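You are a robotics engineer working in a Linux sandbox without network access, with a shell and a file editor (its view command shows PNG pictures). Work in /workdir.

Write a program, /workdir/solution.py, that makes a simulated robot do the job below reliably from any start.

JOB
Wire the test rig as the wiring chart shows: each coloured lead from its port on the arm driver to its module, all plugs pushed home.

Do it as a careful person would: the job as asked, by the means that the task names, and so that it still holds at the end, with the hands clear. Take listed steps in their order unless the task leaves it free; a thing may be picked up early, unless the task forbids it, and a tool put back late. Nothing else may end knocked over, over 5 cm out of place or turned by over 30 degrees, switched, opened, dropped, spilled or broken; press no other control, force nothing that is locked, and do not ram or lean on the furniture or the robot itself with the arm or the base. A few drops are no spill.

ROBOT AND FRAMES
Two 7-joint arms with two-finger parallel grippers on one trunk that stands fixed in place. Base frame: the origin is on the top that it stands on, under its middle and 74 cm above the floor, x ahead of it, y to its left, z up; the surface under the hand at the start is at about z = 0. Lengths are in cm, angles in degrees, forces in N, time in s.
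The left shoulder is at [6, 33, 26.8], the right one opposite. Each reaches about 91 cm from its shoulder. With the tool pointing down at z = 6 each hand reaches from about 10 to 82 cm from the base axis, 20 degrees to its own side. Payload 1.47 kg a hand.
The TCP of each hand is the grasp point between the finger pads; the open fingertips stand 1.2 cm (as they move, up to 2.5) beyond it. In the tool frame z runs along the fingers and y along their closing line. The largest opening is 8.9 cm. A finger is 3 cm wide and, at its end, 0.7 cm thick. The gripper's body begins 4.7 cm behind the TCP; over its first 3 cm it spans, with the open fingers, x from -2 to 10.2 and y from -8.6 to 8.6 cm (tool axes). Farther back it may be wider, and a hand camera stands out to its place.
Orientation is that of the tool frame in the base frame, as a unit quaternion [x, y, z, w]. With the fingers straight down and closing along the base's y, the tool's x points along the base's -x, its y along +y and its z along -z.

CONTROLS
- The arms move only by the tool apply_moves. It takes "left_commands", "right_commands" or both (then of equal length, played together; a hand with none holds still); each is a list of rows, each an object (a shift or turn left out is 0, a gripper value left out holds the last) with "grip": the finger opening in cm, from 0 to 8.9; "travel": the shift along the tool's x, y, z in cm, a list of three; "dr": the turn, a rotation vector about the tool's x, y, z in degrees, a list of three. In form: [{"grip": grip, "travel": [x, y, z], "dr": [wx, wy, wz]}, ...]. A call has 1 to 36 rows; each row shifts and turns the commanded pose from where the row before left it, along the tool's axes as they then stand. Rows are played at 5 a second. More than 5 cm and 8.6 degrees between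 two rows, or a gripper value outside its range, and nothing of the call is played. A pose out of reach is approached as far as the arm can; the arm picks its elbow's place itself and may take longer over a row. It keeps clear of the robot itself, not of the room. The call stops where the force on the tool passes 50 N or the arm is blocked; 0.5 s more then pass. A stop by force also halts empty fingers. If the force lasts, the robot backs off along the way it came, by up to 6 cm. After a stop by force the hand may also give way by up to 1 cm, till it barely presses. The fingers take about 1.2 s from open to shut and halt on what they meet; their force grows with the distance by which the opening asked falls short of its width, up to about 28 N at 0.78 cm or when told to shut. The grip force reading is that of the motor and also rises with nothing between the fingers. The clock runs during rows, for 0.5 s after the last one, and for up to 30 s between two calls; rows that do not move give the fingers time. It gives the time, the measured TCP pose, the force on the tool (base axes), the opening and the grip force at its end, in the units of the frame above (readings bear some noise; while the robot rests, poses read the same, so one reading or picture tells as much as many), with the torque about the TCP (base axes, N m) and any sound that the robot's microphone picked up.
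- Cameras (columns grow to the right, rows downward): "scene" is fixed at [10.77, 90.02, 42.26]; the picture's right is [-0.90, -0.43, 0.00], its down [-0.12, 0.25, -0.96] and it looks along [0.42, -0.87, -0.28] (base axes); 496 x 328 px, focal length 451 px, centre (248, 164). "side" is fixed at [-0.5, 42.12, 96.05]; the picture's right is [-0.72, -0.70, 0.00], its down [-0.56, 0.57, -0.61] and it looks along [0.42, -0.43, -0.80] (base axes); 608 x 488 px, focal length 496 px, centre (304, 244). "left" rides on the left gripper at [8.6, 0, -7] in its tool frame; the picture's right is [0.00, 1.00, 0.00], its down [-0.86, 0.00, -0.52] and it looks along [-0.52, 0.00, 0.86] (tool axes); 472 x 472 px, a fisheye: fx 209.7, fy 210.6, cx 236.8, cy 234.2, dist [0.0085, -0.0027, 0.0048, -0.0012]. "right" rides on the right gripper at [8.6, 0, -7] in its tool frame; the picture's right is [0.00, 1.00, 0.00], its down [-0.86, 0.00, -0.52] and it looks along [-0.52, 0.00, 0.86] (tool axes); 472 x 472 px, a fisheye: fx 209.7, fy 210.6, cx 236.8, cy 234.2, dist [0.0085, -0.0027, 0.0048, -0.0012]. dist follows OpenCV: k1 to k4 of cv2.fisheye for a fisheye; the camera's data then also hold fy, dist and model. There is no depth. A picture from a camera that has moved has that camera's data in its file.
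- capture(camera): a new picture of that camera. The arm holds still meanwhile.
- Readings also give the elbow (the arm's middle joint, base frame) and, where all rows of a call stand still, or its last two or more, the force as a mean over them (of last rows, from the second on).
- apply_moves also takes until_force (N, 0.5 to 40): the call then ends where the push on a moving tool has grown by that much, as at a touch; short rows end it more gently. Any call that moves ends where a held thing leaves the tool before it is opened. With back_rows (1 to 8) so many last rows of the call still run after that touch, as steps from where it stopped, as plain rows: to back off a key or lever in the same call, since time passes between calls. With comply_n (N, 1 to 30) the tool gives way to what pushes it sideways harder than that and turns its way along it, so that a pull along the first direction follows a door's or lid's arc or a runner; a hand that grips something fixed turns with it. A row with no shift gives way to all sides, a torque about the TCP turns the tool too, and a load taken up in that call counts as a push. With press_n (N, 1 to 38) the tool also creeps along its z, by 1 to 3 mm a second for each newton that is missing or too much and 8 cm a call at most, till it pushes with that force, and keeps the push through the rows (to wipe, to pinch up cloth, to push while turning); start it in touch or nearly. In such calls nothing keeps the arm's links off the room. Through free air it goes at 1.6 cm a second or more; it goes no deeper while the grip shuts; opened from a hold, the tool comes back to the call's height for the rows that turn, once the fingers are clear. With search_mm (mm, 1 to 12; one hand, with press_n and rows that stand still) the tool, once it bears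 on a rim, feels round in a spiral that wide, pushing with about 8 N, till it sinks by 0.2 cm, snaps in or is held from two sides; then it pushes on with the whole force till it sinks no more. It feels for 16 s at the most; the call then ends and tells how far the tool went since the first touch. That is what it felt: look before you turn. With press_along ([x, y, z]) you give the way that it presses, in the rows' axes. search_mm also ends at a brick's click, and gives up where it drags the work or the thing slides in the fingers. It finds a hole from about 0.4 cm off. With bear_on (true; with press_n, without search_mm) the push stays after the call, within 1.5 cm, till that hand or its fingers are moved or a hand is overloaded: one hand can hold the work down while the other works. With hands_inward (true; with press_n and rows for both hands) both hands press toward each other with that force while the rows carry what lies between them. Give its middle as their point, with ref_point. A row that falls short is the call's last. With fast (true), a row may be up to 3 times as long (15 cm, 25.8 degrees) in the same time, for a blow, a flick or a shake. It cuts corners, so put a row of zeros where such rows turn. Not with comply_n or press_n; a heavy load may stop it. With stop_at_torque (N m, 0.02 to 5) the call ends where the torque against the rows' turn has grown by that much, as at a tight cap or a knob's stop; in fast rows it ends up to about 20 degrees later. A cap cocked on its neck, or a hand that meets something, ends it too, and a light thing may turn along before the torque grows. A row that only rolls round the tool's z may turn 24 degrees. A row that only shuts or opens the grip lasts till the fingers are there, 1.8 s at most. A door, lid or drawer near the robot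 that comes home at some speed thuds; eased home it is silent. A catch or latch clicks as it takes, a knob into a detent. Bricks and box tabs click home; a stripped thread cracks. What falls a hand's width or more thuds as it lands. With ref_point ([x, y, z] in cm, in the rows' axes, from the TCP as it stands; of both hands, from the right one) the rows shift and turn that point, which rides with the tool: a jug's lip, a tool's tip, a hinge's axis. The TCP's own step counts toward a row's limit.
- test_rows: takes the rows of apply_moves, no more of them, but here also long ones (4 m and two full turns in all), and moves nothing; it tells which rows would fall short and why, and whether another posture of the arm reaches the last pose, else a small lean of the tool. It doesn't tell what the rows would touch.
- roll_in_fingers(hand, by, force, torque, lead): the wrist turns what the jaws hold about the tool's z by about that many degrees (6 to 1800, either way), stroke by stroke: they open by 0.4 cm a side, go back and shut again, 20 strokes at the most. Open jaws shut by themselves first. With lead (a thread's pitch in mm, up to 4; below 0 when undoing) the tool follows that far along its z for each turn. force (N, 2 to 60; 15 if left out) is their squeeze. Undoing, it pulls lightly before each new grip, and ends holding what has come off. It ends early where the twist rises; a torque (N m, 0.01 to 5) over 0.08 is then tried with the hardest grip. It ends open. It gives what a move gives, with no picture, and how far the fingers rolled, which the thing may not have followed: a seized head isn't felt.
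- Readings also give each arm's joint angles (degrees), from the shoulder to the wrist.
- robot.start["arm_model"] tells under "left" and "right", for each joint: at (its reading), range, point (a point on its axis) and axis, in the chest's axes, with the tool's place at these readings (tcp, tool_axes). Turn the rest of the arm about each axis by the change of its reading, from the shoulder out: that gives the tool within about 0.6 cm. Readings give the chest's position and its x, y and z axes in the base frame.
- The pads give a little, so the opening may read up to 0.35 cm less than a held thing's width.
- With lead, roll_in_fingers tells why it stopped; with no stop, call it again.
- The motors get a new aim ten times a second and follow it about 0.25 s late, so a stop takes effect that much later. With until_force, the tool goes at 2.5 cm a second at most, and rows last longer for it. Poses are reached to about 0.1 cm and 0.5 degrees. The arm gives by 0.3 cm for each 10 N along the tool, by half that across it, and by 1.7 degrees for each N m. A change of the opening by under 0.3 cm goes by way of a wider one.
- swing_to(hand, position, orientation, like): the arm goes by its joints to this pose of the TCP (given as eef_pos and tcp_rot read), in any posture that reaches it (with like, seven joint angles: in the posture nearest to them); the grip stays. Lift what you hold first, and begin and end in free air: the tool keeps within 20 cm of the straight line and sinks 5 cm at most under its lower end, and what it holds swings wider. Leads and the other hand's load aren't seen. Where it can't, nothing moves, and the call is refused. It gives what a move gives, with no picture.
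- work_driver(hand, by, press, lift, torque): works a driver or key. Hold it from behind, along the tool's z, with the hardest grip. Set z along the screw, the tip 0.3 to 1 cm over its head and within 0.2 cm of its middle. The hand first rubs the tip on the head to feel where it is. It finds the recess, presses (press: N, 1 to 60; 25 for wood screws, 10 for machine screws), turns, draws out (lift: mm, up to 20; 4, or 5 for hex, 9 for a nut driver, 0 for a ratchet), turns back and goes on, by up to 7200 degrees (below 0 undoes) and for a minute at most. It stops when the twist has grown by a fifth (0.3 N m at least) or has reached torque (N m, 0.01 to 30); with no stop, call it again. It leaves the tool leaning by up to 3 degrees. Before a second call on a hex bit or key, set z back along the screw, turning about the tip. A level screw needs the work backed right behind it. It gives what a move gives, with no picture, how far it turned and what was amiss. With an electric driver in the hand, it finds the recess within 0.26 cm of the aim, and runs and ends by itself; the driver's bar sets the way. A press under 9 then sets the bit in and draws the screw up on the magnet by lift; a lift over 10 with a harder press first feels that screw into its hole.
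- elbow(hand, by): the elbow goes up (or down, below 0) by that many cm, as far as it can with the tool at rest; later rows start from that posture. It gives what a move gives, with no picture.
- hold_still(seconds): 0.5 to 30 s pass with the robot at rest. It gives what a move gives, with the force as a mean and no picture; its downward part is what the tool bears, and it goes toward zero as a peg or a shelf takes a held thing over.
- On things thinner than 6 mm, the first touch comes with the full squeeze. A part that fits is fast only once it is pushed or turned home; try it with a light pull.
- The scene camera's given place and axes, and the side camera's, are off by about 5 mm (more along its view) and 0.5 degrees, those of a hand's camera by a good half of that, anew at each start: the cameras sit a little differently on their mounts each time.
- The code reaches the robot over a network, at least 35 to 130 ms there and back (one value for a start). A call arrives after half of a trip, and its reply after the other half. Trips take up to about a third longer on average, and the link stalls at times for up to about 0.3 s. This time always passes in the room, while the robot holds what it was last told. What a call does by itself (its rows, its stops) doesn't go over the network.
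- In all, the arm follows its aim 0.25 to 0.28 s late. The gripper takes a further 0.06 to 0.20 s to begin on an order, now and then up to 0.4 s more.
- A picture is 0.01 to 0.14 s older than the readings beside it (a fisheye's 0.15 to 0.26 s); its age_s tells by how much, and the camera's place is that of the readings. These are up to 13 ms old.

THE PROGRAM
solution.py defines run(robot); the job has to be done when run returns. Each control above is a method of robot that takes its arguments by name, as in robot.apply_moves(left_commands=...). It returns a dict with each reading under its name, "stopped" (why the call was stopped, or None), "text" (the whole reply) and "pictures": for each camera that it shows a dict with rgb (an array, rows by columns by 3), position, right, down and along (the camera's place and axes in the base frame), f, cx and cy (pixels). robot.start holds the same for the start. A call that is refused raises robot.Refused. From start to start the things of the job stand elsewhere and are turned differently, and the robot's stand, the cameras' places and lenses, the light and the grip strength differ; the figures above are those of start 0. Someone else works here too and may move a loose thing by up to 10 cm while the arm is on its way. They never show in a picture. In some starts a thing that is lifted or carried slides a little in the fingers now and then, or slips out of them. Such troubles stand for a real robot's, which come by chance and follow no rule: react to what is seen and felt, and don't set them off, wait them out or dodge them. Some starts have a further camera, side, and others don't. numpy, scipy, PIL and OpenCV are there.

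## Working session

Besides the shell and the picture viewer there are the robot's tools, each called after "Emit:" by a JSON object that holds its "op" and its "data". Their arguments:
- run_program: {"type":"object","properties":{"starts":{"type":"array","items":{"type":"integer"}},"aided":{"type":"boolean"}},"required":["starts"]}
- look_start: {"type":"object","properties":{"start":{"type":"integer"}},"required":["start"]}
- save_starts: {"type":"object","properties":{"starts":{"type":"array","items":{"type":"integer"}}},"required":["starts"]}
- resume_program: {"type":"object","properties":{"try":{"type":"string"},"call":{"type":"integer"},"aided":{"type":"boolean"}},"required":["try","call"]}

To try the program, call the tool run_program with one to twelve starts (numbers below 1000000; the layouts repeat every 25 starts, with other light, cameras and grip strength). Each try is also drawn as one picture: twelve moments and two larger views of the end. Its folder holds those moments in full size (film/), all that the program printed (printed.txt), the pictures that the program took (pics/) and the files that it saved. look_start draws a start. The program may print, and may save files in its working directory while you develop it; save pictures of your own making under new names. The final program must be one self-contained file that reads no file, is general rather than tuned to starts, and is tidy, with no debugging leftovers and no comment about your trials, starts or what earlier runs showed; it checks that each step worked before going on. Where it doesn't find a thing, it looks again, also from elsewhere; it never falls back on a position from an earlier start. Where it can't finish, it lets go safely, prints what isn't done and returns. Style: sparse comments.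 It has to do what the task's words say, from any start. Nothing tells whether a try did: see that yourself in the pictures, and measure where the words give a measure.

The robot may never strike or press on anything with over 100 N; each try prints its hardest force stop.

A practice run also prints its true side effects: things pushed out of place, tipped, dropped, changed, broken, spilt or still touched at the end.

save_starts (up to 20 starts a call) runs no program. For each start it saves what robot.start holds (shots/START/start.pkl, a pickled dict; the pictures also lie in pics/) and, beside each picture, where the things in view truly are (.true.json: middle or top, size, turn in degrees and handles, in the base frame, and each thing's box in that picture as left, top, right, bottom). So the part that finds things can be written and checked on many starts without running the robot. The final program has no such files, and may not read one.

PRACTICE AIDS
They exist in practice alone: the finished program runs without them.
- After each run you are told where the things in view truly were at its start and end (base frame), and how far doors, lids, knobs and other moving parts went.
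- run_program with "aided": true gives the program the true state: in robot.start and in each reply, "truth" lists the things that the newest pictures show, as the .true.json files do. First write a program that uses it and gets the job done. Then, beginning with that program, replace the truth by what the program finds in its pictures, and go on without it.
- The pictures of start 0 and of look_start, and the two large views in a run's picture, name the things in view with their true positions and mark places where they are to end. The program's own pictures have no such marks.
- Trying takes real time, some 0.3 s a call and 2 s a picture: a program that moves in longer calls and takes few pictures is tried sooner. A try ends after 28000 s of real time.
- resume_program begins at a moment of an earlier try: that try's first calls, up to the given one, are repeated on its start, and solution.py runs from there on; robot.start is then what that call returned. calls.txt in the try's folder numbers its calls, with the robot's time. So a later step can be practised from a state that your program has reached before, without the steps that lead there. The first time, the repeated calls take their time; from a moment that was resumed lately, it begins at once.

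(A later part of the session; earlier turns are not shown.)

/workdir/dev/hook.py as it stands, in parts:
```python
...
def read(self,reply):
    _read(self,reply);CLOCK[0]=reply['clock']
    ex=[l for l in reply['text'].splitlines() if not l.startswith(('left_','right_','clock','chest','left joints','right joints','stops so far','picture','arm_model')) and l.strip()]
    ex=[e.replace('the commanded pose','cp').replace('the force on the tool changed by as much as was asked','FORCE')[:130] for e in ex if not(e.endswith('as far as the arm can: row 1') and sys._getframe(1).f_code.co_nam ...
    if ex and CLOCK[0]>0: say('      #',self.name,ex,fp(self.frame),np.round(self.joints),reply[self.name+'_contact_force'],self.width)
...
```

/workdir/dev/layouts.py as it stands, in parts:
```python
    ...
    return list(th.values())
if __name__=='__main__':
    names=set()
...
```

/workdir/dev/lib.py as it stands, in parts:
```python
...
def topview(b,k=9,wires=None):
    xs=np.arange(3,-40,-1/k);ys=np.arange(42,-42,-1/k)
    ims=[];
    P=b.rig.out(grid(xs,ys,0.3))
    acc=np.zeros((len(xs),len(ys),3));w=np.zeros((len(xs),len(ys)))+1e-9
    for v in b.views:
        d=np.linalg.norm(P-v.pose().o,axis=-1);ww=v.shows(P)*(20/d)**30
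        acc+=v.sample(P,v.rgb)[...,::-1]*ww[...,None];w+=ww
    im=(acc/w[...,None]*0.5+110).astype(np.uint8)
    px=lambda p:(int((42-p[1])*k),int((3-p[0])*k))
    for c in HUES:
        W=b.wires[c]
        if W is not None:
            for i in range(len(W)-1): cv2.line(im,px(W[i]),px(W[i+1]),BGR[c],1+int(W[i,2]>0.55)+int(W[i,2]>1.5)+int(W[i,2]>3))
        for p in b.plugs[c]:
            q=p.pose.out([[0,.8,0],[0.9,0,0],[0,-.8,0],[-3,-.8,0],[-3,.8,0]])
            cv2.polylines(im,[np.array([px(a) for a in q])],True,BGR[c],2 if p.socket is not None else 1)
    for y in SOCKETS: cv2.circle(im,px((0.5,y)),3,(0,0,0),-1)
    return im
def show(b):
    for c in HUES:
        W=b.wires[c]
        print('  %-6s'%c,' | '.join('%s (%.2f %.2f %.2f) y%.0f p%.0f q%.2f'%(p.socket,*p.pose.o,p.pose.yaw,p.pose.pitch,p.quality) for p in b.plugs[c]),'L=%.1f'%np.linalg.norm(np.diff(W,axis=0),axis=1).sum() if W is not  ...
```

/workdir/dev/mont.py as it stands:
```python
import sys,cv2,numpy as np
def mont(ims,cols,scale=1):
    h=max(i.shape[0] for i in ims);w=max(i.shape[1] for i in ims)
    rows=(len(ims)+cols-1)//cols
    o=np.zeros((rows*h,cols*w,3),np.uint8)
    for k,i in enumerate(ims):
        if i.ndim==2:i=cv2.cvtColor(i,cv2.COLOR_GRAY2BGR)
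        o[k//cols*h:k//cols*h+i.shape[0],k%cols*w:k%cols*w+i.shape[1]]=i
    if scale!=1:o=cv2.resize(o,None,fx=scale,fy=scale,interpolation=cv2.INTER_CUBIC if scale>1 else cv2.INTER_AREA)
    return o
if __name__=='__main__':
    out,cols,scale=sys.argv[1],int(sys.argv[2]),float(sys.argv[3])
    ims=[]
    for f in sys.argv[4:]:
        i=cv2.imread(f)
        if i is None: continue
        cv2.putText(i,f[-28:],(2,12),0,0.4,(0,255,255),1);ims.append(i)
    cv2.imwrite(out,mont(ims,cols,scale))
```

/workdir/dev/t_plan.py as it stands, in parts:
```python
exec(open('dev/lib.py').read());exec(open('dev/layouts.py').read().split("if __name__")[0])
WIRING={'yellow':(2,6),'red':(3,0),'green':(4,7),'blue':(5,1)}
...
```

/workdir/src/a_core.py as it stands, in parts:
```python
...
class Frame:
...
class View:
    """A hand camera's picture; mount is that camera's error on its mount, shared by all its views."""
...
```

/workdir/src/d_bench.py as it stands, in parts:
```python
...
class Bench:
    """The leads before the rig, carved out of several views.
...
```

```bash
cd /workdir; grep -n "=====" runs/011_start3/printed.txt | head -24; grep -v "^        [a-z]" runs/011_start3/printed.txt | head -150 | cut -c1-230
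```

```text
21: 119/ 97.3 carry_out ===== ('yellow', 0, 2, np.False_) True
38: 184/144.8 carry_out ===== ('blue', 1, 5, np.False_) True
55: 242/190.6 carry_out ===== ('green', 1, 4, np.False_) True
72: 334/261.2 carry_out ===== ('green', 0, (-15, -15.5), np.True_) True
94: 397/319.1 carry_out ===== ('blue', 0, 1, np.False_) True
116: 467/378.4 carry_out ===== ('red', 0, 3, np.False_) True
131: 534/431.9 carry_out ===== ('red', 1, (-9, -15.5), np.True_) False
148: 590/480.4 carry_out ===== ('red', 1, (-9, -20), np.True_) True
165: 657/537.5 carry_out ===== ('red', 1, (-9, -20), np.True_) True
181: 717/591.7 carry_out ===== ('red', 1, (-9, -20), np.True_) True
198: 771/645.6 carry_out ===== ('red', 1, (-9, -20), np.True_) True
220: 840/703.4 carry_out ===== ('red', 1, 0, np.False_) True
246: 925/775.5 carry_out ===== ('yellow', 1, 6, np.True_) True
260: 979/824.5 carry_out ===== ('green', 0, (-15, -15.5), np.True_) False
274:1039/873.1 carry_out ===== ('green', 0, 7, np.True_) False
296:1090/925.6 carry_out ===== ('green', 0, 7, np.True_) False
318:1141/977.1 carry_out ===== ('green', 0, 7, np.True_) False
336:1188/1025.6 carry_out ===== ('green', 0, 7, np.True_) False
358:1233/1077.1 carry_out ===== ('green', 0, 7, np.True_) False
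380:1281/1128.3 carry_out ===== ('green', 0, 7, np.True_) False
402:1326/1178.3 carry_out ===== ('green', 0, 7, np.True_) False
424:1375/1229.2 carry_out ===== ('green', 0, 7, np.True_) False
446:1426/1280.7 carry_out ===== ('green', 0, 7, np.True_) False
468:1476/1330.7 carry_out ===== ('green', 0, 7, np.True_) False
  14/ 18.5 find_rig (47.64 11.71 0.00 y0 p0.0) 0.79
  20/ 22.2 find_rig (47.61 11.70 0.00 y0 p0.0) 0.70
  40/ 38.4 adjust (47.38 11.97 0.00 y-0 p0.0) 16 [ 0.1  -0.22  0.47 -0.11  0.3  -0.16]
  47/ 44.8 read_chart {'yellow': (2, 6), 'red': (3, 0), 'green': (4, 7), 'blue': (5, 1)}
  70/ 61.1 __init__ S0 True
  83/ 61.1 improve 16.1 (1.0) y0>2 b1>5 b0>1 g1>4 g0>(-15,-15.5) r0>3 r1>0 g0>7 y1>6
  83/ 61.1 choose_grasp (1.95, 0, -0.3)
  94/ 79.2 fit_plug   #11 (-3.58 -3.41 0.80 y-13 p0.0) d=(0.05 0.04 0.00 y0 p0.0)[0.97]
  98/ 83.8 take True hand (-5.46 -3.03 2.98 y-13 p0.3) w=1.62 plug (-3.59 -3.47 0.80 y-13 p-0.0)
 102/ 85.9 carry True hand (-4.34 6.94 6.30 y0 p-0.1) w=1.62 plug (-2.44 6.94 4.11 y0 p-0.4)
 105/ 87.0 fit_plug   #12 (-2.43 6.91 4.14 y-0 p-0.3) d=(0.04 0.00 -0.00 y-0 p0.0)[0.93]
 105/ 87.0 fit_plug   #12 (-2.47 6.91 4.15 y-0 p-1.7) d=(-0.00 0.00 0.01 y-0 p-1.4)[0.93]
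 105/ 87.0 check_hold True hand (-4.38 6.91 6.33 y-0 p0.0) w=1.62 plug (-2.43 6.91 4.14 y-0 p-0.3)
 116/ 93.9       # left ['the left tool went since the first touch: [0.74, 0.03, 0.07]', 'heard: snap', 'stopped in row 4 (left hand): it sank and bears again, or is held from two sides; cp is now the measured one'] (-1.75 6.94 6.
 116/ 93.9 press True hand (-1.75 6.94 6.28 y-0 p-2.3) w=1.62 plug (0.11 6.95 4.01 y-0 p-2.6)
 118/ 96.1 insert True hand (-1.66 7.05 12.14 y-0 p-2.1) w=2.60 
 119/ 97.3 carry_out ===== ('yellow', 0, 2, np.False_) True
 140/111.7 __init__ S1 True
 144/111.7 improve 15.9 (1.1) b1>5 b0>1 g1>4 g0>(-15,-15.5) r0>3 r1>0 g0>7 y1>6
 144/111.7 choose_grasp (1.95, 0, -0.3)
 152/123.1 fit_plug   #17 (-4.03 10.43 0.80 y-26 p0.0) d=(0.04 0.00 0.00 y0 p0.0)[0.96]
 158/128.6 take True hand (-5.80 11.22 2.87 y-26 p0.3) w=1.59 plug (-4.05 10.38 0.80 y-26 p-0.0)
 164/131.6 carry True hand (-4.35 -6.87 6.03 y0 p0.3) w=1.59 plug (-2.42 -6.86 3.96 y0 p0.0)
 167/132.7 fit_plug   #18 (-2.44 -6.84 3.97 y0 p0.0) d=(-0.01 0.00 -0.00 y-0 p0.0)[0.94]
 167/132.7 fit_plug   #18 (-2.43 -6.84 4.05 y0 p3.8) d=(-0.00 0.00 0.08 y0 p3.7)[0.95]
 167/132.7 check_hold True hand (-4.36 -6.85 6.04 y0 p0.3) w=1.59 plug (-2.44 -6.84 3.97 y0 p0.0)
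 181/141.4       # left ['the left tool went since the first touch: [0.71, -0.02, 0.18]', 'heard: snap', 'stopped in row 4 (left hand): it sank and bears again, or is held from two sides; cp is now the measured one'] (-1.70 -6.88 
 181/141.4 press True hand (-1.70 -6.88 6.13 y-0 p-3.4) w=1.59 plug (0.08 -6.87 3.94 y-0 p-3.7)
 183/143.6 insert True hand (-1.66 -6.90 11.94 y-0 p-2.9) w=2.61 
 184/144.8 carry_out ===== ('blue', 1, 5, np.False_) True
 206/162.6 __init__ S2 True
 209/162.6 improve 14.5 (1.1) g1>4 g0>(-15,-15.5) r0>3 r1>0 g0>7 y1>6 b0>1
 209/162.6 choose_grasp (1.95, 0, -0.3)
 218/172.8 fit_plug   #23 (-10.50 16.69 0.80 y9 p0.0) d=(0.09 0.05 0.00 y0 p0.0)[0.96]
 222/178.2 take True hand (-12.26 16.63 2.95 y9 p0.1) w=1.60 plug (-10.53 16.90 0.80 y9 p-0.0)
 227/181.0 carry True hand (-4.28 -2.50 6.09 y-0 p0.2) w=1.60 plug (-2.52 -2.50 3.94 y-0 p0.1)
 231/182.0 fit_plug   #24 (-2.55 -2.43 3.95 y-0 p0.1) d=(0.01 -0.00 0.00 y-0 p0.0)[0.96]
 231/182.0 fit_plug   #24 (-2.41 -2.43 3.85 y-0 p1.6) d=(0.14 0.00 -0.10 y-0 p1.5)[0.96]
 231/182.0 check_hold True hand (-4.31 -2.43 6.10 y-0 p0.2) w=1.60 plug (-2.55 -2.43 3.95 y-0 p0.1)
 239/187.2       # left ['the left tool went since the first touch: [0.67, 0.0, 0.05]', 'heard: snap', 'stopped in row 4 (left hand): it sank and bears again, or is held from two sides; cp is now the measured one'] (-1.62 -2.26 6.
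 239/187.2 press True hand (-1.62 -2.26 6.21 y-0 p-2.4) w=1.60 plug (0.04 -2.27 3.98 y-0 p-2.5)
 241/189.4 insert True hand (-1.65 -2.21 12.26 y-0 p-2.3) w=2.61 
 242/190.6 carry_out ===== ('green', 1, 4, np.False_) True
 261/205.1 __init__ S3 False
 276/218.3 __init__ S4 False
 279/218.3 improve 17.5 (2.7) g0>(-15,-15.5) r0>3 r1>0 g0>7 y1>6 b0>1
 279/218.3 choose_grasp (1.95, 0, -0.3)
 287/229.8 fit_plug   #32 (-12.03 24.06 0.80 y63 p0.0) d=(0.05 0.01 0.00 y-0 p0.0)[0.96]
 291/235.1 take True hand (-12.82 22.37 3.10 y63 p-0.2) w=1.60 plug (-11.96 24.02 0.80 y63 p0.0)
 326/256.2 carry True hand (-16.21 -14.25 3.93 y-45 p-0.6) w=1.60 plug (-14.89 -15.55 1.62 y-45 p-0.3)
 329/257.5       # left ["stopped in row 2 (left hand): FORCE; cp now lies on the row's line, as far along as the tool got"] (-16.25 -14.11 3.47 y-45 p-0.0) [  59.   14.   -5.  137.    2.   30. -171.] [-0.5, 0.2, 0.6] 1.6
 334/261.2 carry_out ===== ('green', 0, (-15, -15.5), np.True_) True
 352/276.9 __init__ S5 False
 368/290.4 __init__ S6 False
 371/290.4 improve 19.1 (1.0) b0>1 r0>3 r1>0 g0>7 y1>6
 371/290.4 choose_grasp (1.95, 0, -0.3)
 378/301.2 fit_plug   #40 (-1.66 16.35 0.80 y6 p0.0) d=(0.05 0.00 0.00 y0 p0.0)[0.96]
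 381/305.8 take True hand (-3.55 16.30 3.00 y5 p0.0) w=1.62 plug (-1.68 16.48 0.80 y5 p0.0)
 384/307.6 carry True hand (-4.44 15.68 6.24 y0 p0.0) w=1.62 plug (-2.56 15.68 4.04 y0 p0.0)
 386/308.7 fit_plug   #41 (-2.52 15.69 4.04 y0 p0.1) d=(0.05 -0.00 0.00 y-0 p-0.0)[0.94]
 387/308.7 fit_plug   #41 (-2.57 15.69 4.08 y0 p-0.2) d=(0.00 0.00 0.04 y-0 p-0.3)[0.94]
 387/308.7 check_hold True hand (-4.46 15.69 6.24 y0 p0.1) w=1.62 plug (-2.52 15.69 4.04 y0 p0.1)
 395/315.0       # left ['the left tool went since the first touch: [0.68, -0.02, 0.07]', 'heard: snap', 'stopped in row 4 (left hand): it sank and bears again, or is held from two sides; cp is now the measured one'] (-1.69 15.50 
 395/315.0 press True hand (-1.69 15.50 6.28 y-0 p-2.5) w=1.62 plug (0.14 15.54 4.00 y-0 p-2.5)
 396/317.9 insert True hand (-1.66 15.49 12.25 y-0 p-2.6) w=2.61 
 397/319.1 carry_out ===== ('blue', 0, 1, np.False_) True
 413/334.3 __init__ S7 False
 429/348.2 __init__ S8 False
 431/348.2 improve 14.1 (1.3) r0>3 r1>0 y1>6 g0>7
 431/348.2 choose_grasp (1.95, 0, -0.3)
 439/359.3 fit_plug   #49 (-5.32 -22.20 0.80 y-5 p0.0) d=(-0.01 0.01 0.00 y-0 p0.0)[0.96]
 442/363.8 take True hand (-7.14 -21.96 3.10 y-5 p-0.0) w=1.58 plug (-5.31 -22.11 0.80 y-5 p0.0)
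 449/366.9 carry True hand (-4.26 2.19 6.17 y-0 p0.1) w=1.58 plug (-2.41 2.18 3.87 y-0 p0.1)
 452/368.0 fit_plug   #50 (-2.42 2.16 3.89 y-0 p0.1) d=(0.00 0.00 0.00 y0 p-0.0)[0.95]
 452/368.0 fit_plug   #50 (-2.43 2.16 3.89 y-0 p-0.8) d=(-0.01 0.00 -0.00 y0 p-0.9)[0.95]
 452/368.0 check_hold True hand (-4.27 2.17 6.19 y-0 p0.1) w=1.58 plug (-2.42 2.16 3.89 y-0 p0.1)
 464/375.0       # left ['the left tool went since the first touch: [0.65, -0.01, 0.08]', 'heard: snap', 'stopped in row 4 (left hand): it sank and bears again, or is held from two sides; cp is now the measured one'] (-1.70 2.33 6
 464/375.0 press True hand (-1.70 2.33 6.38 y-0 p-2.3) w=1.58 plug (0.06 2.32 4.01 y-0 p-2.3)
 466/377.2 insert True hand (-1.81 2.30 12.33 y-0 p-2.3) w=2.62 
 467/378.4 carry_out ===== ('red', 0, 3, np.False_) True
 487/394.4 __init__ S9 False
 504/408.2 __init__ S10 False
 507/408.2 improve 18.4 (6.1) r1>(-9,-15.5) r1>0 y1>6 g0>7
 507/408.2 choose_grasp None
 514/421.9       # left ["stopped in row 8 (left hand): FORCE; cp now lies on the row's line, as far along as the tool got"] (-11.83 -9.63 2.54 y-26 p0.1) [  36.   14.   10.  138.   -5.   28. -156.] [-0.2, 0.2, 0.4] 1.79
 534/431.9 tug None hand (-13.91 -17.73 8.53 y7 p-0.2) w=1.79 
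 534/431.9 carry_out ===== ('red', 1, (-9, -15.5), np.True_) False
 552/446.2 __init__ S11 False
 570/459.1 __init__ S12 False
 572/459.1 improve 14.1 (2.5) r1>(-9,-20) r1>0 y1>6 g0>7
 572/459.1 choose_grasp (1.95, 0, -0.3)
 578/468.5 fit_plug   #65 (-5.80 -20.17 0.80 y-29 p0.0) d=(-0.01 0.02 0.00 y0 p0.0)[0.96]
 583/473.9 take True hand (-7.38 -19.18 3.02 y-29 p0.2) w=1.59 plug (-5.76 -20.10 0.80 y-29 p0.0)
 586/475.6 carry True hand (-10.50 -19.20 4.03 y-29 p0.2) w=1.59 plug (-8.88 -20.11 1.81 y-29 p-0.0)
 588/477.0       # left ["stopped in row 2 (left hand): FORCE; cp now lies on the row's line, as far along as the tool got"] (-10.48 -19.22 3.01 y-29 p0.2) [  45.   25.    8.  120.   -6.   35. -153.] [-0.1, -0.9, 2.4] 1.59
 590/480.4 carry_out ===== ('red', 1, (-9, -20), np.True_) True
 608/495.7 __init__ S13 False
 626/509.5 __init__ S14 False
 628/509.5 improve 13.3 (1.8) r1>(-9,-20) r1>0 y1>6 g0>7
 628/509.5 choose_grasp (1.95, 0, -0.3)
 634/519.6 fit_plug   #73 (-9.04 -20.26 0.80 y-38 p0.0) d=(0.00 0.02 0.00 y0 p0.0)[0.96]
 639/525.8 take True hand (-10.51 -19.04 3.05 y-38 p-0.1) w=1.59 plug (-9.01 -20.22 0.80 y-38 p0.0)
 652/532.6 carry True hand (-10.63 -19.09 4.30 y-30 p-0.1) w=1.59 plug (-8.98 -20.04 2.05 y-30 p-0.1)
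 654/534.1       # left ["stopped in row 3 (left hand): FORCE; cp now lies on the row's line, as far along as the tool got"] (-10.69 -19.13 3.04 y-30 p-0.1) [  44.   25.    8.  120.   -6.   35. -153.] [0.5, -0.5, 0.4] 1.59
 657/537.5 carry_out ===== ('red', 1, (-9, -20), np.True_) True
 674/552.7 __init__ S15 False
 690/565.6 __init__ S16 False
 692/565.6 improve 13.6 (1.8) r1>(-9,-20) r1>0 y1>6 g0>7
 692/565.6 choose_grasp (1.95, 0, -0.3)
 699/574.8 fit_plug   #81 (-9.15 -20.38 0.80 y-39 p0.0) d=(0.01 0.04 0.00 y0 p0.0)[0.95]
 702/580.1 take True hand (-10.68 -19.30 2.98 y-39 p0.0) w=1.66 plug (-9.23 -20.47 0.80 y-39 p-0.0)
 713/586.9 carry True hand (-10.82 -19.01 4.07 y-30 p-0.0) w=1.66 plug (-9.21 -19.95 1.89 y-30 p-0.1)
 717/591.7 carry_out ===== ('red', 1, (-9, -20), np.True_) True
 733/606.9 __init__ S17 False
 747/619.8 __init__ S18 False
 750/619.8 improve 14.1 (1.8) r1>(-9,-20) r1>0 y1>6 g0>7
 750/619.8 choose_grasp (1.95, 0, -0.3)
 755/628.8 fit_plug   #89 (-9.20 -20.18 0.80 y-38 p0.0) d=(0.01 0.04 0.00 y-0 p0.0)[0.96]
 758/634.2 take True hand (-10.75 -18.92 3.03 y-38 p-0.2) w=1.61 plug (-9.19 -20.17 0.80 y-38 p-0.0)
 767/640.9 carry True hand (-10.75 -18.80 4.22 y-30 p-0.2) w=1.61 plug (-9.01 -19.78 1.99 y-30 p0.1)
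 769/642.4       # left ["stopped in row 2 (left hand): FORCE; cp now lies on the row's line, as far along as the tool got"] (-10.84 -18.92 3.03 y-30 p-0.2) [  44.   24.    9.  121.   -6.   35. -153.] [0.4, 0.5, 0.2] 1.61
 771/645.6 carry_out ===== ('red', 1, (-9, -20), np.True_) True
 788/660.9 __init__ S19 False
 803/673.7 __init__ S20 False
 804/673.7 improve 12.0 (1.4) r1>0 y1>6 g0>7
 804/673.7 choose_grasp (1.95, 0, -0.3)
 810/683.4 fit_plug   #97 (-9.21 -20.22 0.80 y-39 p0.0) d=(0.03 0.03 0.00 y0 p0.0)[0.96]
 813/688.0 take True hand (-10.66 -18.91 2.85 y-39 p-0.0) w=1.61 plug (-9.14 -20.13 0.80 y-39 p-0.0)
 824/692.3 carry True hand (-4.54 24.52 6.02 y-0 p-0.2) w=1.61 plug (-2.60 24.50 3.96 y-0 p-0.2)
 827/693.4 fit_plug   #98 (-2.64 24.51 3.94 y-0 p-0.2) d=(0.00 0.00 0.00 y0 p0.0)[0.96]
 827/693.4 fit_plug   #98 (-2.60 24.51 3.90 y-0 p-0.6) d=(0.04 0.00 -0.05 y0 p-0.4)[0.96]
 827/693.4 check_hold True hand (-4.58 24.52 6.00 y-0 p-0.2) w=1.61 plug (-2.64 24.51 3.94 y-0 p-0.2)
 837/700.0       # left ['the left tool went since the first touch: [0.7, -0.02, 0.07]', 'heard: snap', 'stopped in row 4 (left hand): it sank and bears again, or is held from two sides; cp is now the measured one'] (-1.77 24.51 6
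 837/700.0 press True hand (-1.77 24.51 6.12 y0 p-2.5) w=1.61 plug (0.09 24.52 3.99 y0 p-2.5)
 839/702.2 insert True hand (-1.84 24.56 12.26 y0 p-2.4) w=2.58 
 840/703.4 carry_out ===== ('red', 1, 0, np.False_) True
 861/722.2 __init__ S21 False
 864/727.4       # left ['left hand out of reach, approached as far as the arm can: row 8 (row 8: joint 1 at its end (1 is at the shoulder); short by 0.7 cm'] (-2.62 -20.14 16.93 y2 p-18.2) [ 175.  -68.  -94.   79.  -50.   95. -10
 865/729.3       # left ['left hand out of reach, approached as far as the arm can: row 1 (row 1: joint 1 at its end (1 is at the shoulder); short by 1.0 cm'] (-2.55 -20.05 16.85 y2 p-18.3) [ 175.  -70.  -92.   78.  -52.   97. -10
 867/731.0       # left ['left hand out of reach, approached as far as the arm can: row 1 (row 1: joint 1 at its end (1 is at the shoulder); short by 0.8 cm'] (-2.47 -20.03 16.70 y2 p-18.6) [ 175.  -69.  -93.   78.  -51.   96. -10
 867/731.0 move SHORT want (-2.00 -20.00 16.00 y0 p-20.0) got (-2.47 -20.03 16.70 y2 p-18.6) [ 175.  -69.  -93.   78.  -51.   96. -104.]
 881/742.4 __init__ S22 False
 882/742.4 improve 14.8 (3.8) y1>6 g0>7
 882/742.4 choose_grasp (1.95, 0, -0.3)
 888/751.7 fit_plug   #106 (-5.25 -10.78 0.80 y-34 p0.0) d=(0.04 0.04 0.00 y0 p0.0)[0.96]
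 892/756.3 take True hand (-6.83 -9.70 3.13 y-34 p0.1) w=1.61 plug (-5.25 -10.78 0.80 y-34 p0.0)
 906/764.3 carry True hand (-4.41 -15.59 6.18 y-0 p-0.1) w=1.61 plug (-2.50 -15.59 3.84 y-0 p-0.2)
 909/765.4 fit_plug   #107 (-2.53 -15.58 3.85 y-0 p-0.2) d=(-0.04 0.00 0.00 y-0 p-0.0)[0.93]
 909/765.4 fit_plug   #107 (-2.51 -15.58 3.81 y-0 p-1.3) d=(-0.02 0.00 -0.04 y-0 p-1.0)[0.93]
 909/765.4 check_hold True hand (-4.40 -15.58 6.19 y-0 p-0.1) w=1.61 plug (-2.53 -15.58 3.85 y-0 p-0.2)
```

View /workdir/runs/011_start3/film.png

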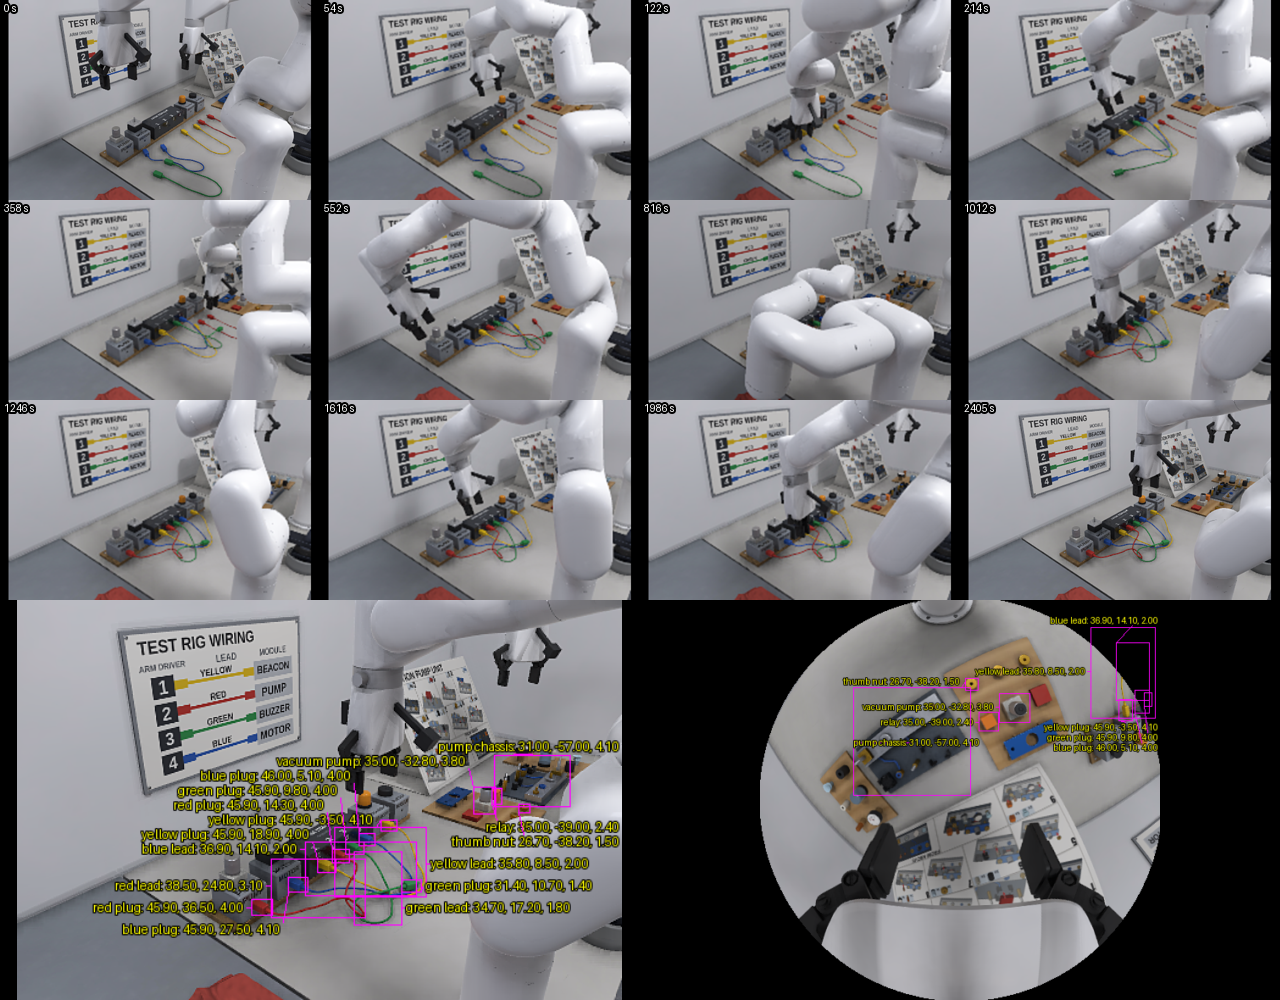

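```bash
cd /workdir; sed -i 's/P=b.rig.out(grid(xs,ys,0.3))/P=grid(xs,ys,0.3)/' dev/lib.py
cat > dev/logs.py <<'E'
exec(open('dev/lib.py').read())
def load(run):
    d=pickle.load(open(glob.glob(f'runs/{run}*/log.pkl')[0],'rb'));last=d['log'][-1]
    V=[View(e['pic'],last['mount'],e['width'],Frame(*last['ground'])) for e in d['log']]
    return V,d['surveys'],d['log']
if __name__=='__main__' and sys.argv[0].endswith('logs.py'):
    V,S,log=load(sys.argv[1]);ims=[]
    for k in (map(int,sys.argv[2:]) if sys.argv[2:] else range(len(S))):
        t=time.time();b=Bench([V[n] for n in S[k][0]],S[k][1]);print(k,S[k][0],'%.1f'%(time.time()-t),b.complete);show(b)
        im=topview(b,6);cv2.putText(im,'S%d'%k,(5,20),0,0.7,(0,0,0),2);ims.append(im)
    cv2.imwrite('v/b.png',mont(ims,3))
E
python3 dev/logs.py 011 0 1 2 3 5 7 9 11 19 21 23 25
```

```text
0 [7, 8, 9, 10] 3.1 True
  red    None (-5.33 -22.20 0.83) y-4 p1 q0.93 | None (-4.73 -15.06 0.80) y-5 p0 q0.90 L=37.9
  yellow None (-3.63 -3.44 0.79) y-14 p0 q0.93 | None (-5.31 -10.50 0.80) y-14 p0 q0.92 L=38.3
  green  None (-11.75 23.71 0.89) y9 p1 q0.92 | None (-10.57 16.59 0.92) y8 p1 q0.90 L=37.5
  blue   None (-0.93 16.89 0.86) y-26 p1 q0.91 | None (-4.07 10.47 0.80) y-26 p0 q0.90 L=37.9
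1 [13, 14, 15, 16] 3.0 True
  red    None (-5.34 -22.19 0.83) y-4 p1 q0.93 | None (-4.74 -15.06 0.80) y-5 p0 q0.90 L=37.8
  yellow 2 (0.08 6.90 4.00) y0 p0 q0.89 | None (-5.29 -10.68 0.81) y-27 p1 q0.93 L=37.8
  green  None (-11.74 23.72 0.89) y9 p1 q0.92 | None (-10.57 16.57 0.93) y8 p2 q0.90 L=37.4
  blue   None (-0.95 16.88 0.86) y-26 p1 q0.91 | None (-4.07 10.44 0.81) y-26 p0 q0.91 L=37.7
2 [19, 20, 21, 22] 3.0 True
  red    None (-5.33 -22.18 0.85) y-4 p1 q0.92 | None (-4.73 -15.05 0.81) y-5 p0 q0.90 L=37.8
  yellow 2 (0.05 6.90 4.00) y0 p0 q0.90 | None (-5.29 -10.69 0.80) y-27 p0 q0.93 L=37.9
  green  None (-11.74 23.71 0.89) y9 p1 q0.91 | None (-10.58 16.63 0.88) y9 p1 q0.88 L=37.5
  blue   5 (0.09 -6.90 4.00) y0 p0 q0.88 | None (-1.70 16.30 0.86) y5 p1 q0.92 L=38.0
3 [25, 26, 27, 28] 3.1 False
  red    None (-5.33 -22.16 0.87) y-4 p1 q0.92 | None (-4.72 -15.05 0.83) y-5 p0 q0.90 L=37.9
  yellow 2 (0.06 6.90 4.00) y0 p0 q0.90 | None (-5.29 -10.69 0.85) y-28 p0 q0.93 L=37.9
  green  4 (0.07 -2.30 4.00) y0 p0 q0.88 | None (-12.09 24.01 0.82) y64 p0 q0.90 L=37.8
  blue   5 (0.10 -6.90 4.00) y0 p0 q0.89 | None (-1.70 16.30 0.89) y5 p1 q0.93 L=42.4
5 [33, 34, 35, 36] 3.0 False
  red    None (-5.36 -22.18 0.88) y-4 p1 q0.92 | None (-4.74 -15.06 0.82) y-5 p0 q0.90 L=37.8
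  yellow 2 (0.06 6.90 4.00) y0 p0 q0.91 L=47.4
  green  4 (0.06 -2.30 4.00) y0 p0 q0.89 | None (-15.65 -15.71 1.05) y-94 p-6 q0.90 L=17.3
  blue   5 (0.09 -6.90 4.00) y0 p0 q0.91 | None (-1.71 16.32 0.87) y5 p1 q0.93 L=42.5
7 [42, 43, 44, 45] 3.1 False
  red    None (-5.33 -22.19 0.85) y-4 p1 q0.92 | None (-4.72 -15.06 0.80) y-5 p0 q0.90 L=37.8
  yellow 2 (0.07 6.90 4.00) y0 p0 q0.92 | None (-5.28 -10.69 0.78) y-28 p-0 q0.93 L=38.1
  green  4 (0.09 -2.30 4.00) y0 p0 q0.92 | None (-15.62 -15.70 1.04) y-94 p-6 q0.90 L=17.3
  blue   5 (0.10 -6.90 4.00) y0 p0 q0.90 | 1 (0.07 15.50 4.00) y0 p0 q0.88 L=42.5
9 [51, 52, 53, 54] 3.0 False
  red    3 (0.07 2.30 4.00) y0 p0 q0.88 | None (-4.37 -13.87 0.78) y-33 p-0 q0.91 L=37.6
  yellow 2 (0.05 6.90 4.00) y0 p0 q0.90 | None (-5.29 -10.75 0.76) y-28 p-0 q0.94 L=38.5
  green  4 (0.08 -2.30 4.00) y0 p0 q0.91 | None (-15.63 -15.42 0.80) y-93 p-4 q0.89 L=17.3
  blue   5 (0.10 -6.90 4.00) y0 p0 q0.91 | 1 (0.07 15.50 4.00) y0 p0 q0.89 L=44.6
11 [58, 59, 60, 61] 3.0 False
  red    3 (0.04 2.30 4.00) y0 p0 q0.89 | None (-5.81 -20.21 0.77) y-30 p-0 q0.92 L=37.9
  yellow 2 (0.06 6.90 4.00) y0 p0 q0.91 | None (-5.29 -10.72 0.79) y-28 p-0 q0.92 L=38.1
  green  4 (0.06 -2.30 4.00) y0 p0 q0.92 | None (-17.66 -19.38 0.83) y-107 p-1 q0.90 L=20.0
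  blue   1 (0.08 15.50 4.00) y0 p0 q0.90 | 5 (0.11 -6.90 4.00) y0 p0 q0.89 L=42.6
19 [90, 91, 92, 93] 3.0 False
  red    3 (0.03 2.30 4.00) y0 p0 q0.88 | None (-9.27 -20.23 0.76) y-39 p-1 q0.92 L=37.8
  yellow 2 (0.03 6.90 4.00) y0 p0 q0.91 | None (-5.30 -10.70 0.78) y-28 p-1 q0.93 L=38.1
  green  4 (0.07 -2.30 4.00) y0 p0 q0.91 | None (-21.08 -13.95 0.84) y-114 p-1 q0.89 L=18.9
  blue   5 (0.09 -6.90 4.00) y0 p0 q0.90 | 1 (0.05 15.50 4.00) y0 p0 q0.89 L=42.5
21 [99, 100, 101, 102] 3.0 False
  red    0 (0.03 24.50 4.00) y0 p0 q0.88 | 3 (0.05 2.30 4.00) y0 p0 q0.87 L=27.1
  yellow 2 (0.08 6.90 4.00) y0 p0 q0.91 | None (-5.32 -10.84 0.86) y-35 p1 q0.93 L=38.0
  green  4 (0.08 -2.30 4.00) y0 p0 q0.88 | None (-20.73 -0.38 1.11) y-132 p-8 q0.88 L=17.2
  blue   1 (0.07 15.50 4.00) y0 p0 q0.88 | 5 (0.10 -6.90 4.00) y0 p0 q0.87 L=44.4
23 [108, 109, 110, 111] 3.1 False
  red    0 (0.03 24.50 4.00) y0 p0 q0.89 | 3 (0.04 2.30 4.00) y0 p0 q0.88 L=27.1
  yellow 2 (0.06 6.90 4.00) y0 p0 q0.91 | 6 (0.03 -15.50 4.00) y0 p0 q0.89 L=38.2
  green  4 (0.08 -2.30 4.00) y0 p0 q0.89 | None (-16.62 -2.71 1.12) y-108 p-9 q0.87 L=14.4
  blue   1 (0.06 15.50 4.00) y0 p0 q0.90 | 5 (0.10 -6.90 4.00) y0 p0 q0.88 L=39.7
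25 [115, 116, 117, 118] 3.0 False
  red    0 (0.01 24.50 4.00) y0 p0 q0.89 | 3 (0.04 2.30 4.00) y0 p0 q0.86 L=27.1
  yellow 2 (0.03 6.90 4.00) y0 p0 q0.91 | 6 (0.03 -15.50 4.00) y0 p0 q0.90 L=38.7
  green  4 (0.05 -2.30 4.00) y0 p0 q0.85 | None (-16.55 -2.76 1.15) y-109 p-9 q0.87 L=13.8
  blue   1 (0.06 15.50 4.00) y0 p0 q0.89 | 5 (0.09 -6.90 4.00) y0 p0 q0.89 L=41.5
```

View /workdir/v/b.png

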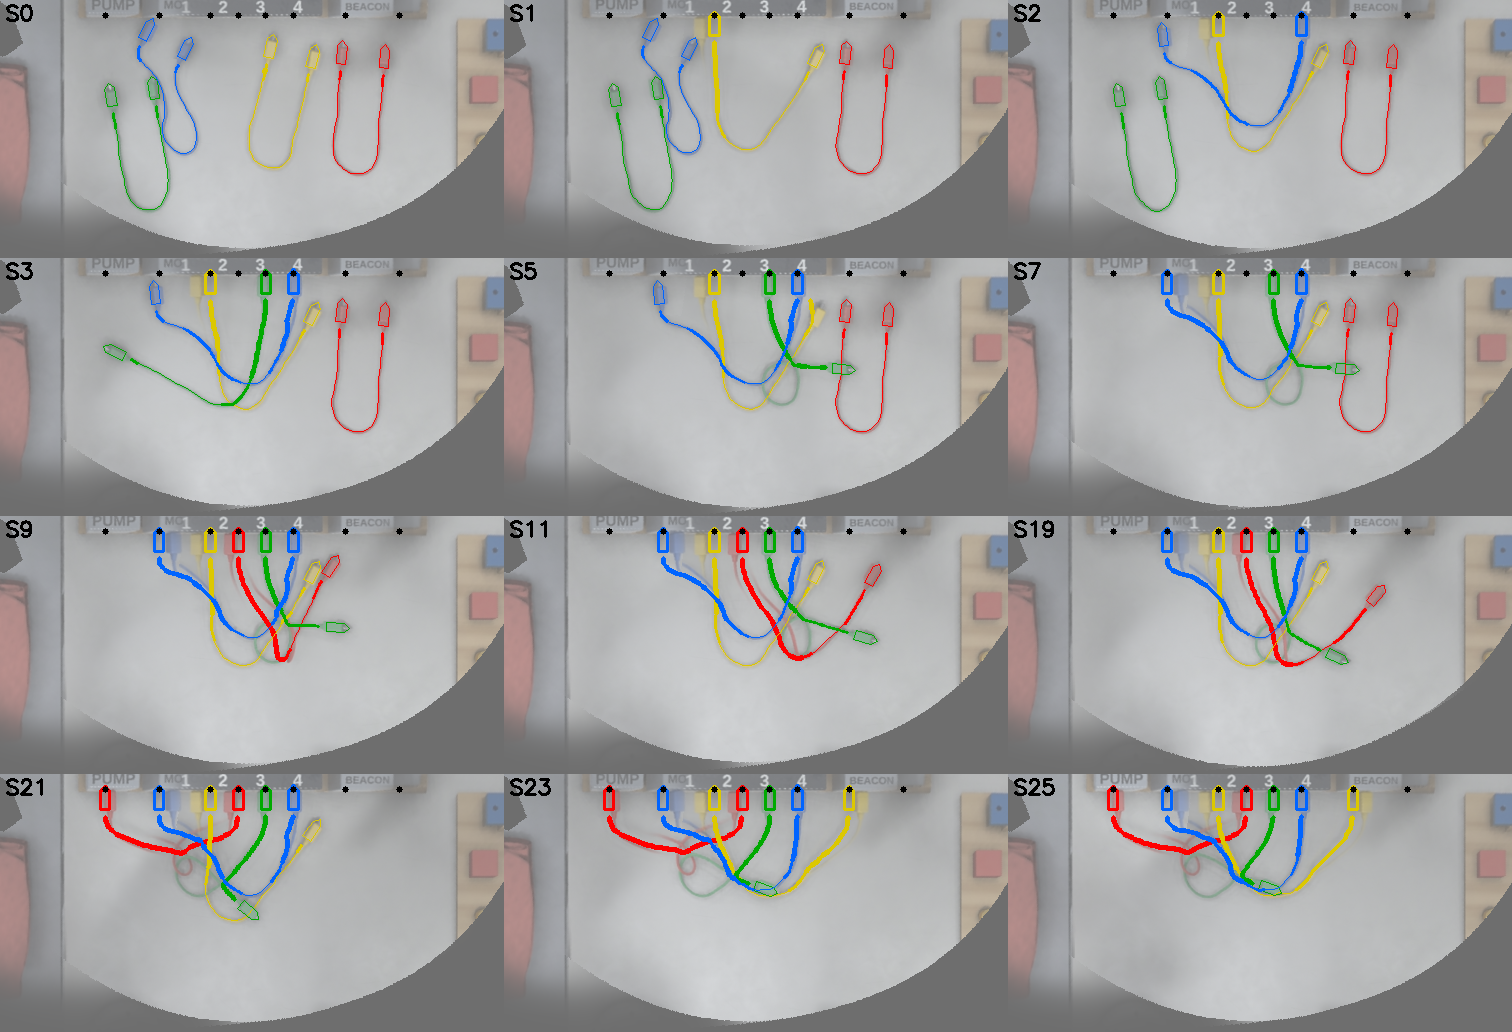

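```bash
cd /workdir; cat dev/exp2.py | cut -c1-220; sed -n 1,12p runs/011_start3/calls.txt | cut -c1-200; grep -n "snap" runs/011_start3/printed.txt | cut -c190-300
```

```text
def run(robot):
    H={n:Hand(robot,n) for n in('left','right')}
    L,R=H.values()
    def J(h,t=''): print(t,h.name,h.pose,np.round(h.reply[h.name+'_joint angles']),h.reply[h.name+'_elbow'],h.reply[h.name+" joints allow a turn about the tool's z of"] if h.name+" joints allow a turn about the tool's z 
    def park(h): h.move([*h.pose[:2],max(h.pose[2],25),h.yaw,0],[28,h.side*50,30,0,0],grip=8.9);J(h,'park')
    def at(x,y,z,yaw=0,pitch=0): return [*rig.out([x,y,z]),rig.yaw+yaw,pitch]
    J(L);J(R)
    park(R)
    L.move([38,12,27,0,0]);J(L);rig,sc=find_rig(L.look());print(rig.o,rig.yaw,sc)
    V=[];h=L
    for p in [(-6,20,9,0,15),(-7,8,10,30,0),(-7,-4,10,-30,0),(-6,-20,9,0,15)]:
        h.move(at(p[0],p[1],p[2],p[3],p[4]));J(h);V.append(h.look())
    for reach in (1.4,0.6,0.3):
        rig,g=adjust(rig,V,[L.mount],reach)
    print('rig',rig.o,rig.yaw,g,L.mount)
    park(L)
    for hh in (L,R):
        try:
            hh.read(robot.swing_to(hand=hh.name,position=[34,hh.side*40,30],orientation=[0,1,0,0],like=[0,-15,0,110,0,85,-170]));J(hh,'swing')
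        except robot.Refused as e: print(e)
    L.move(at(-8,10,20));J(L)
    for p in [(-6,-25,9,0,0),(-6,25,9,0,0),(-20,25,9,0,0),(-20,25,9,60,0),(-20,25,9,-60,0),(-20,0,9,-90,0),(-20,0,9,90,0),(-8,10,16,0,0)]:
        L.move(at(*p));J(L,p)
    colour='blue';P=flat(34.3,18.0,-6,0.8)*flat(1.6,0,0)
    g=P.out([-1.95,0,0])
    h.move([*g[:2],8,P.yaw,0],grip=3.2)
    v=h.look();P,ov=fit_plug([v],colour,P,(0.3,0.3,0,5,0,0));g=P.out([-1.95,0,0])
    h.move([*g[:2],4.5,P.yaw,0]);h.settle([*g[:2],4.5,P.yaw,0],0.08)
    h.move([*g[:2],TIPS+0.5,P.yaw,0],step=0.5,until_force=5)
    h.grip(0);v=h.look()
    def inhand(v,G,sp):
        Q,ov=fit_plug([v],colour,h.frame*G,sp,held=True);G=h.frame.inv()*Q;print('  inhand',G.o,'%.1f %.1f'%(G.yaw,G.pitch),np.array(ov),h.width);return G
    G=Frame([1.95,0,0.8-h.pose[2]]);G=inhand(v,G,(0.3,0.1,0,0,0,0));inhand(v,G,(0.3,0.1,0.3,0,5,0))
    s=2
    def hp(out,dy=0,dz=0):
        F=rig*Frame(socket_at(s,out)+[0,dy,dz])*G.inv();return [*F.o,F.yaw,F.pitch]
    def where(): return rig.into((h.frame*G).o)-socket_at(s)
    h.move([*h.pose[:2],9,h.yaw,0],hp(3,0,2),hp(2.5),step=2.5)
    v=h.look();uv=spot_socket(v,rig,s,0.4);print('spot',uv,v.pixel(rig.out(socket_at(s))))
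    for dy,dz,search in [(0,0,0),(0.12,0,0),(0,0.12,0),(0,-0.12,0),(-0.2,0,0),(0,0.2,0),(0,-0.2,0),(0.3,0,1),(0,-0.3,1),(-0.2,0.3,1),(0,0,2)]:
        print('TRY',dy,dz,search)
        h.move(hp(1.4,dy,dz));h.settle(hp(1.4,dy,dz),0.03);print(' aligned',where())
        if search==1:
            h.play([{'grip':0}]*5,press_n=15,search_mm=5,press_along=[-1,0,0])
        elif search==2:
            h.play([{'grip':0}]*8,press_n=15,press_along=[-1,0,0])
        else:
            h.move(hp(-0.7,dy,dz),step=0.2,until_force=14)
        print(' pushed',where(),h.force)
        v=h.look();inhand(v,G,(0.3,0.1,0.3,0,5,0))
        F=[]
        if dy==0 and dz==0:
            for i in range(12):
                h.play([{'travel':[0.2,0,0]}]);F.append((round(where()[0],2),h.force[0]))
            print(np.array(F).T)
        h.move(hp(2.5),step=0.5)
    pickle.dump(dict(log=LOG,rig=(rig.o,rig.A),mount={n:h.mount for n,h in H.items()}),open('log.pkl','wb'))
1 3.4 s apply_moves
2 8.8 s apply_moves
3 14.2 s apply_moves
4 17.4 s apply_moves
5 18.5 s hold_still
6 18.6 s capture
7 21.1 s apply_moves
8 22.2 s hold_still
9 22.3 s capture
10 26.2 s apply_moves
11 27.3 s hold_still
12 27.3 s capture
 cp is now the measured one'] (-1.75 6.94 6.28 y-0 p-2.3) [  38.    9.  -18.  137.    6.   37. -165.] [-1.2, -0
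; cp is now the measured one'] (-1.70 -6.88 6.13 y-0 p-3.4) [ 171.  -27. -134.  121.  -25.   46. -128.] [-1.2, 
cp is now the measured one'] (-1.62 -2.26 6.21 y-0 p-2.4) [  42.   15.  -12.  128.    7.   40. -155.] [-1.9, 1.
; cp is now the measured one'] (-1.69 15.50 6.28 y-0 p-2.5) [  31.    6.  -23.  141.    3.   36. -174.] [-0.7, 
s; cp is now the measured one'] (-1.70 2.33 6.38 y-0 p-2.3) [  30.   11.   -5.  133.    3.   38. -158.] [-1.2, 
; cp is now the measured one'] (-1.77 24.51 6.12 y0 p-2.5) [ 104.  -16. -110.  140.  -26.   39. -166.] [-0.5, 0
s; cp is now the measured one'] (-1.74 -15.52 6.48 y-0 p-2.6) [ 176.  -42. -125.  106.  -40.   57. -112.] [-2.0
```

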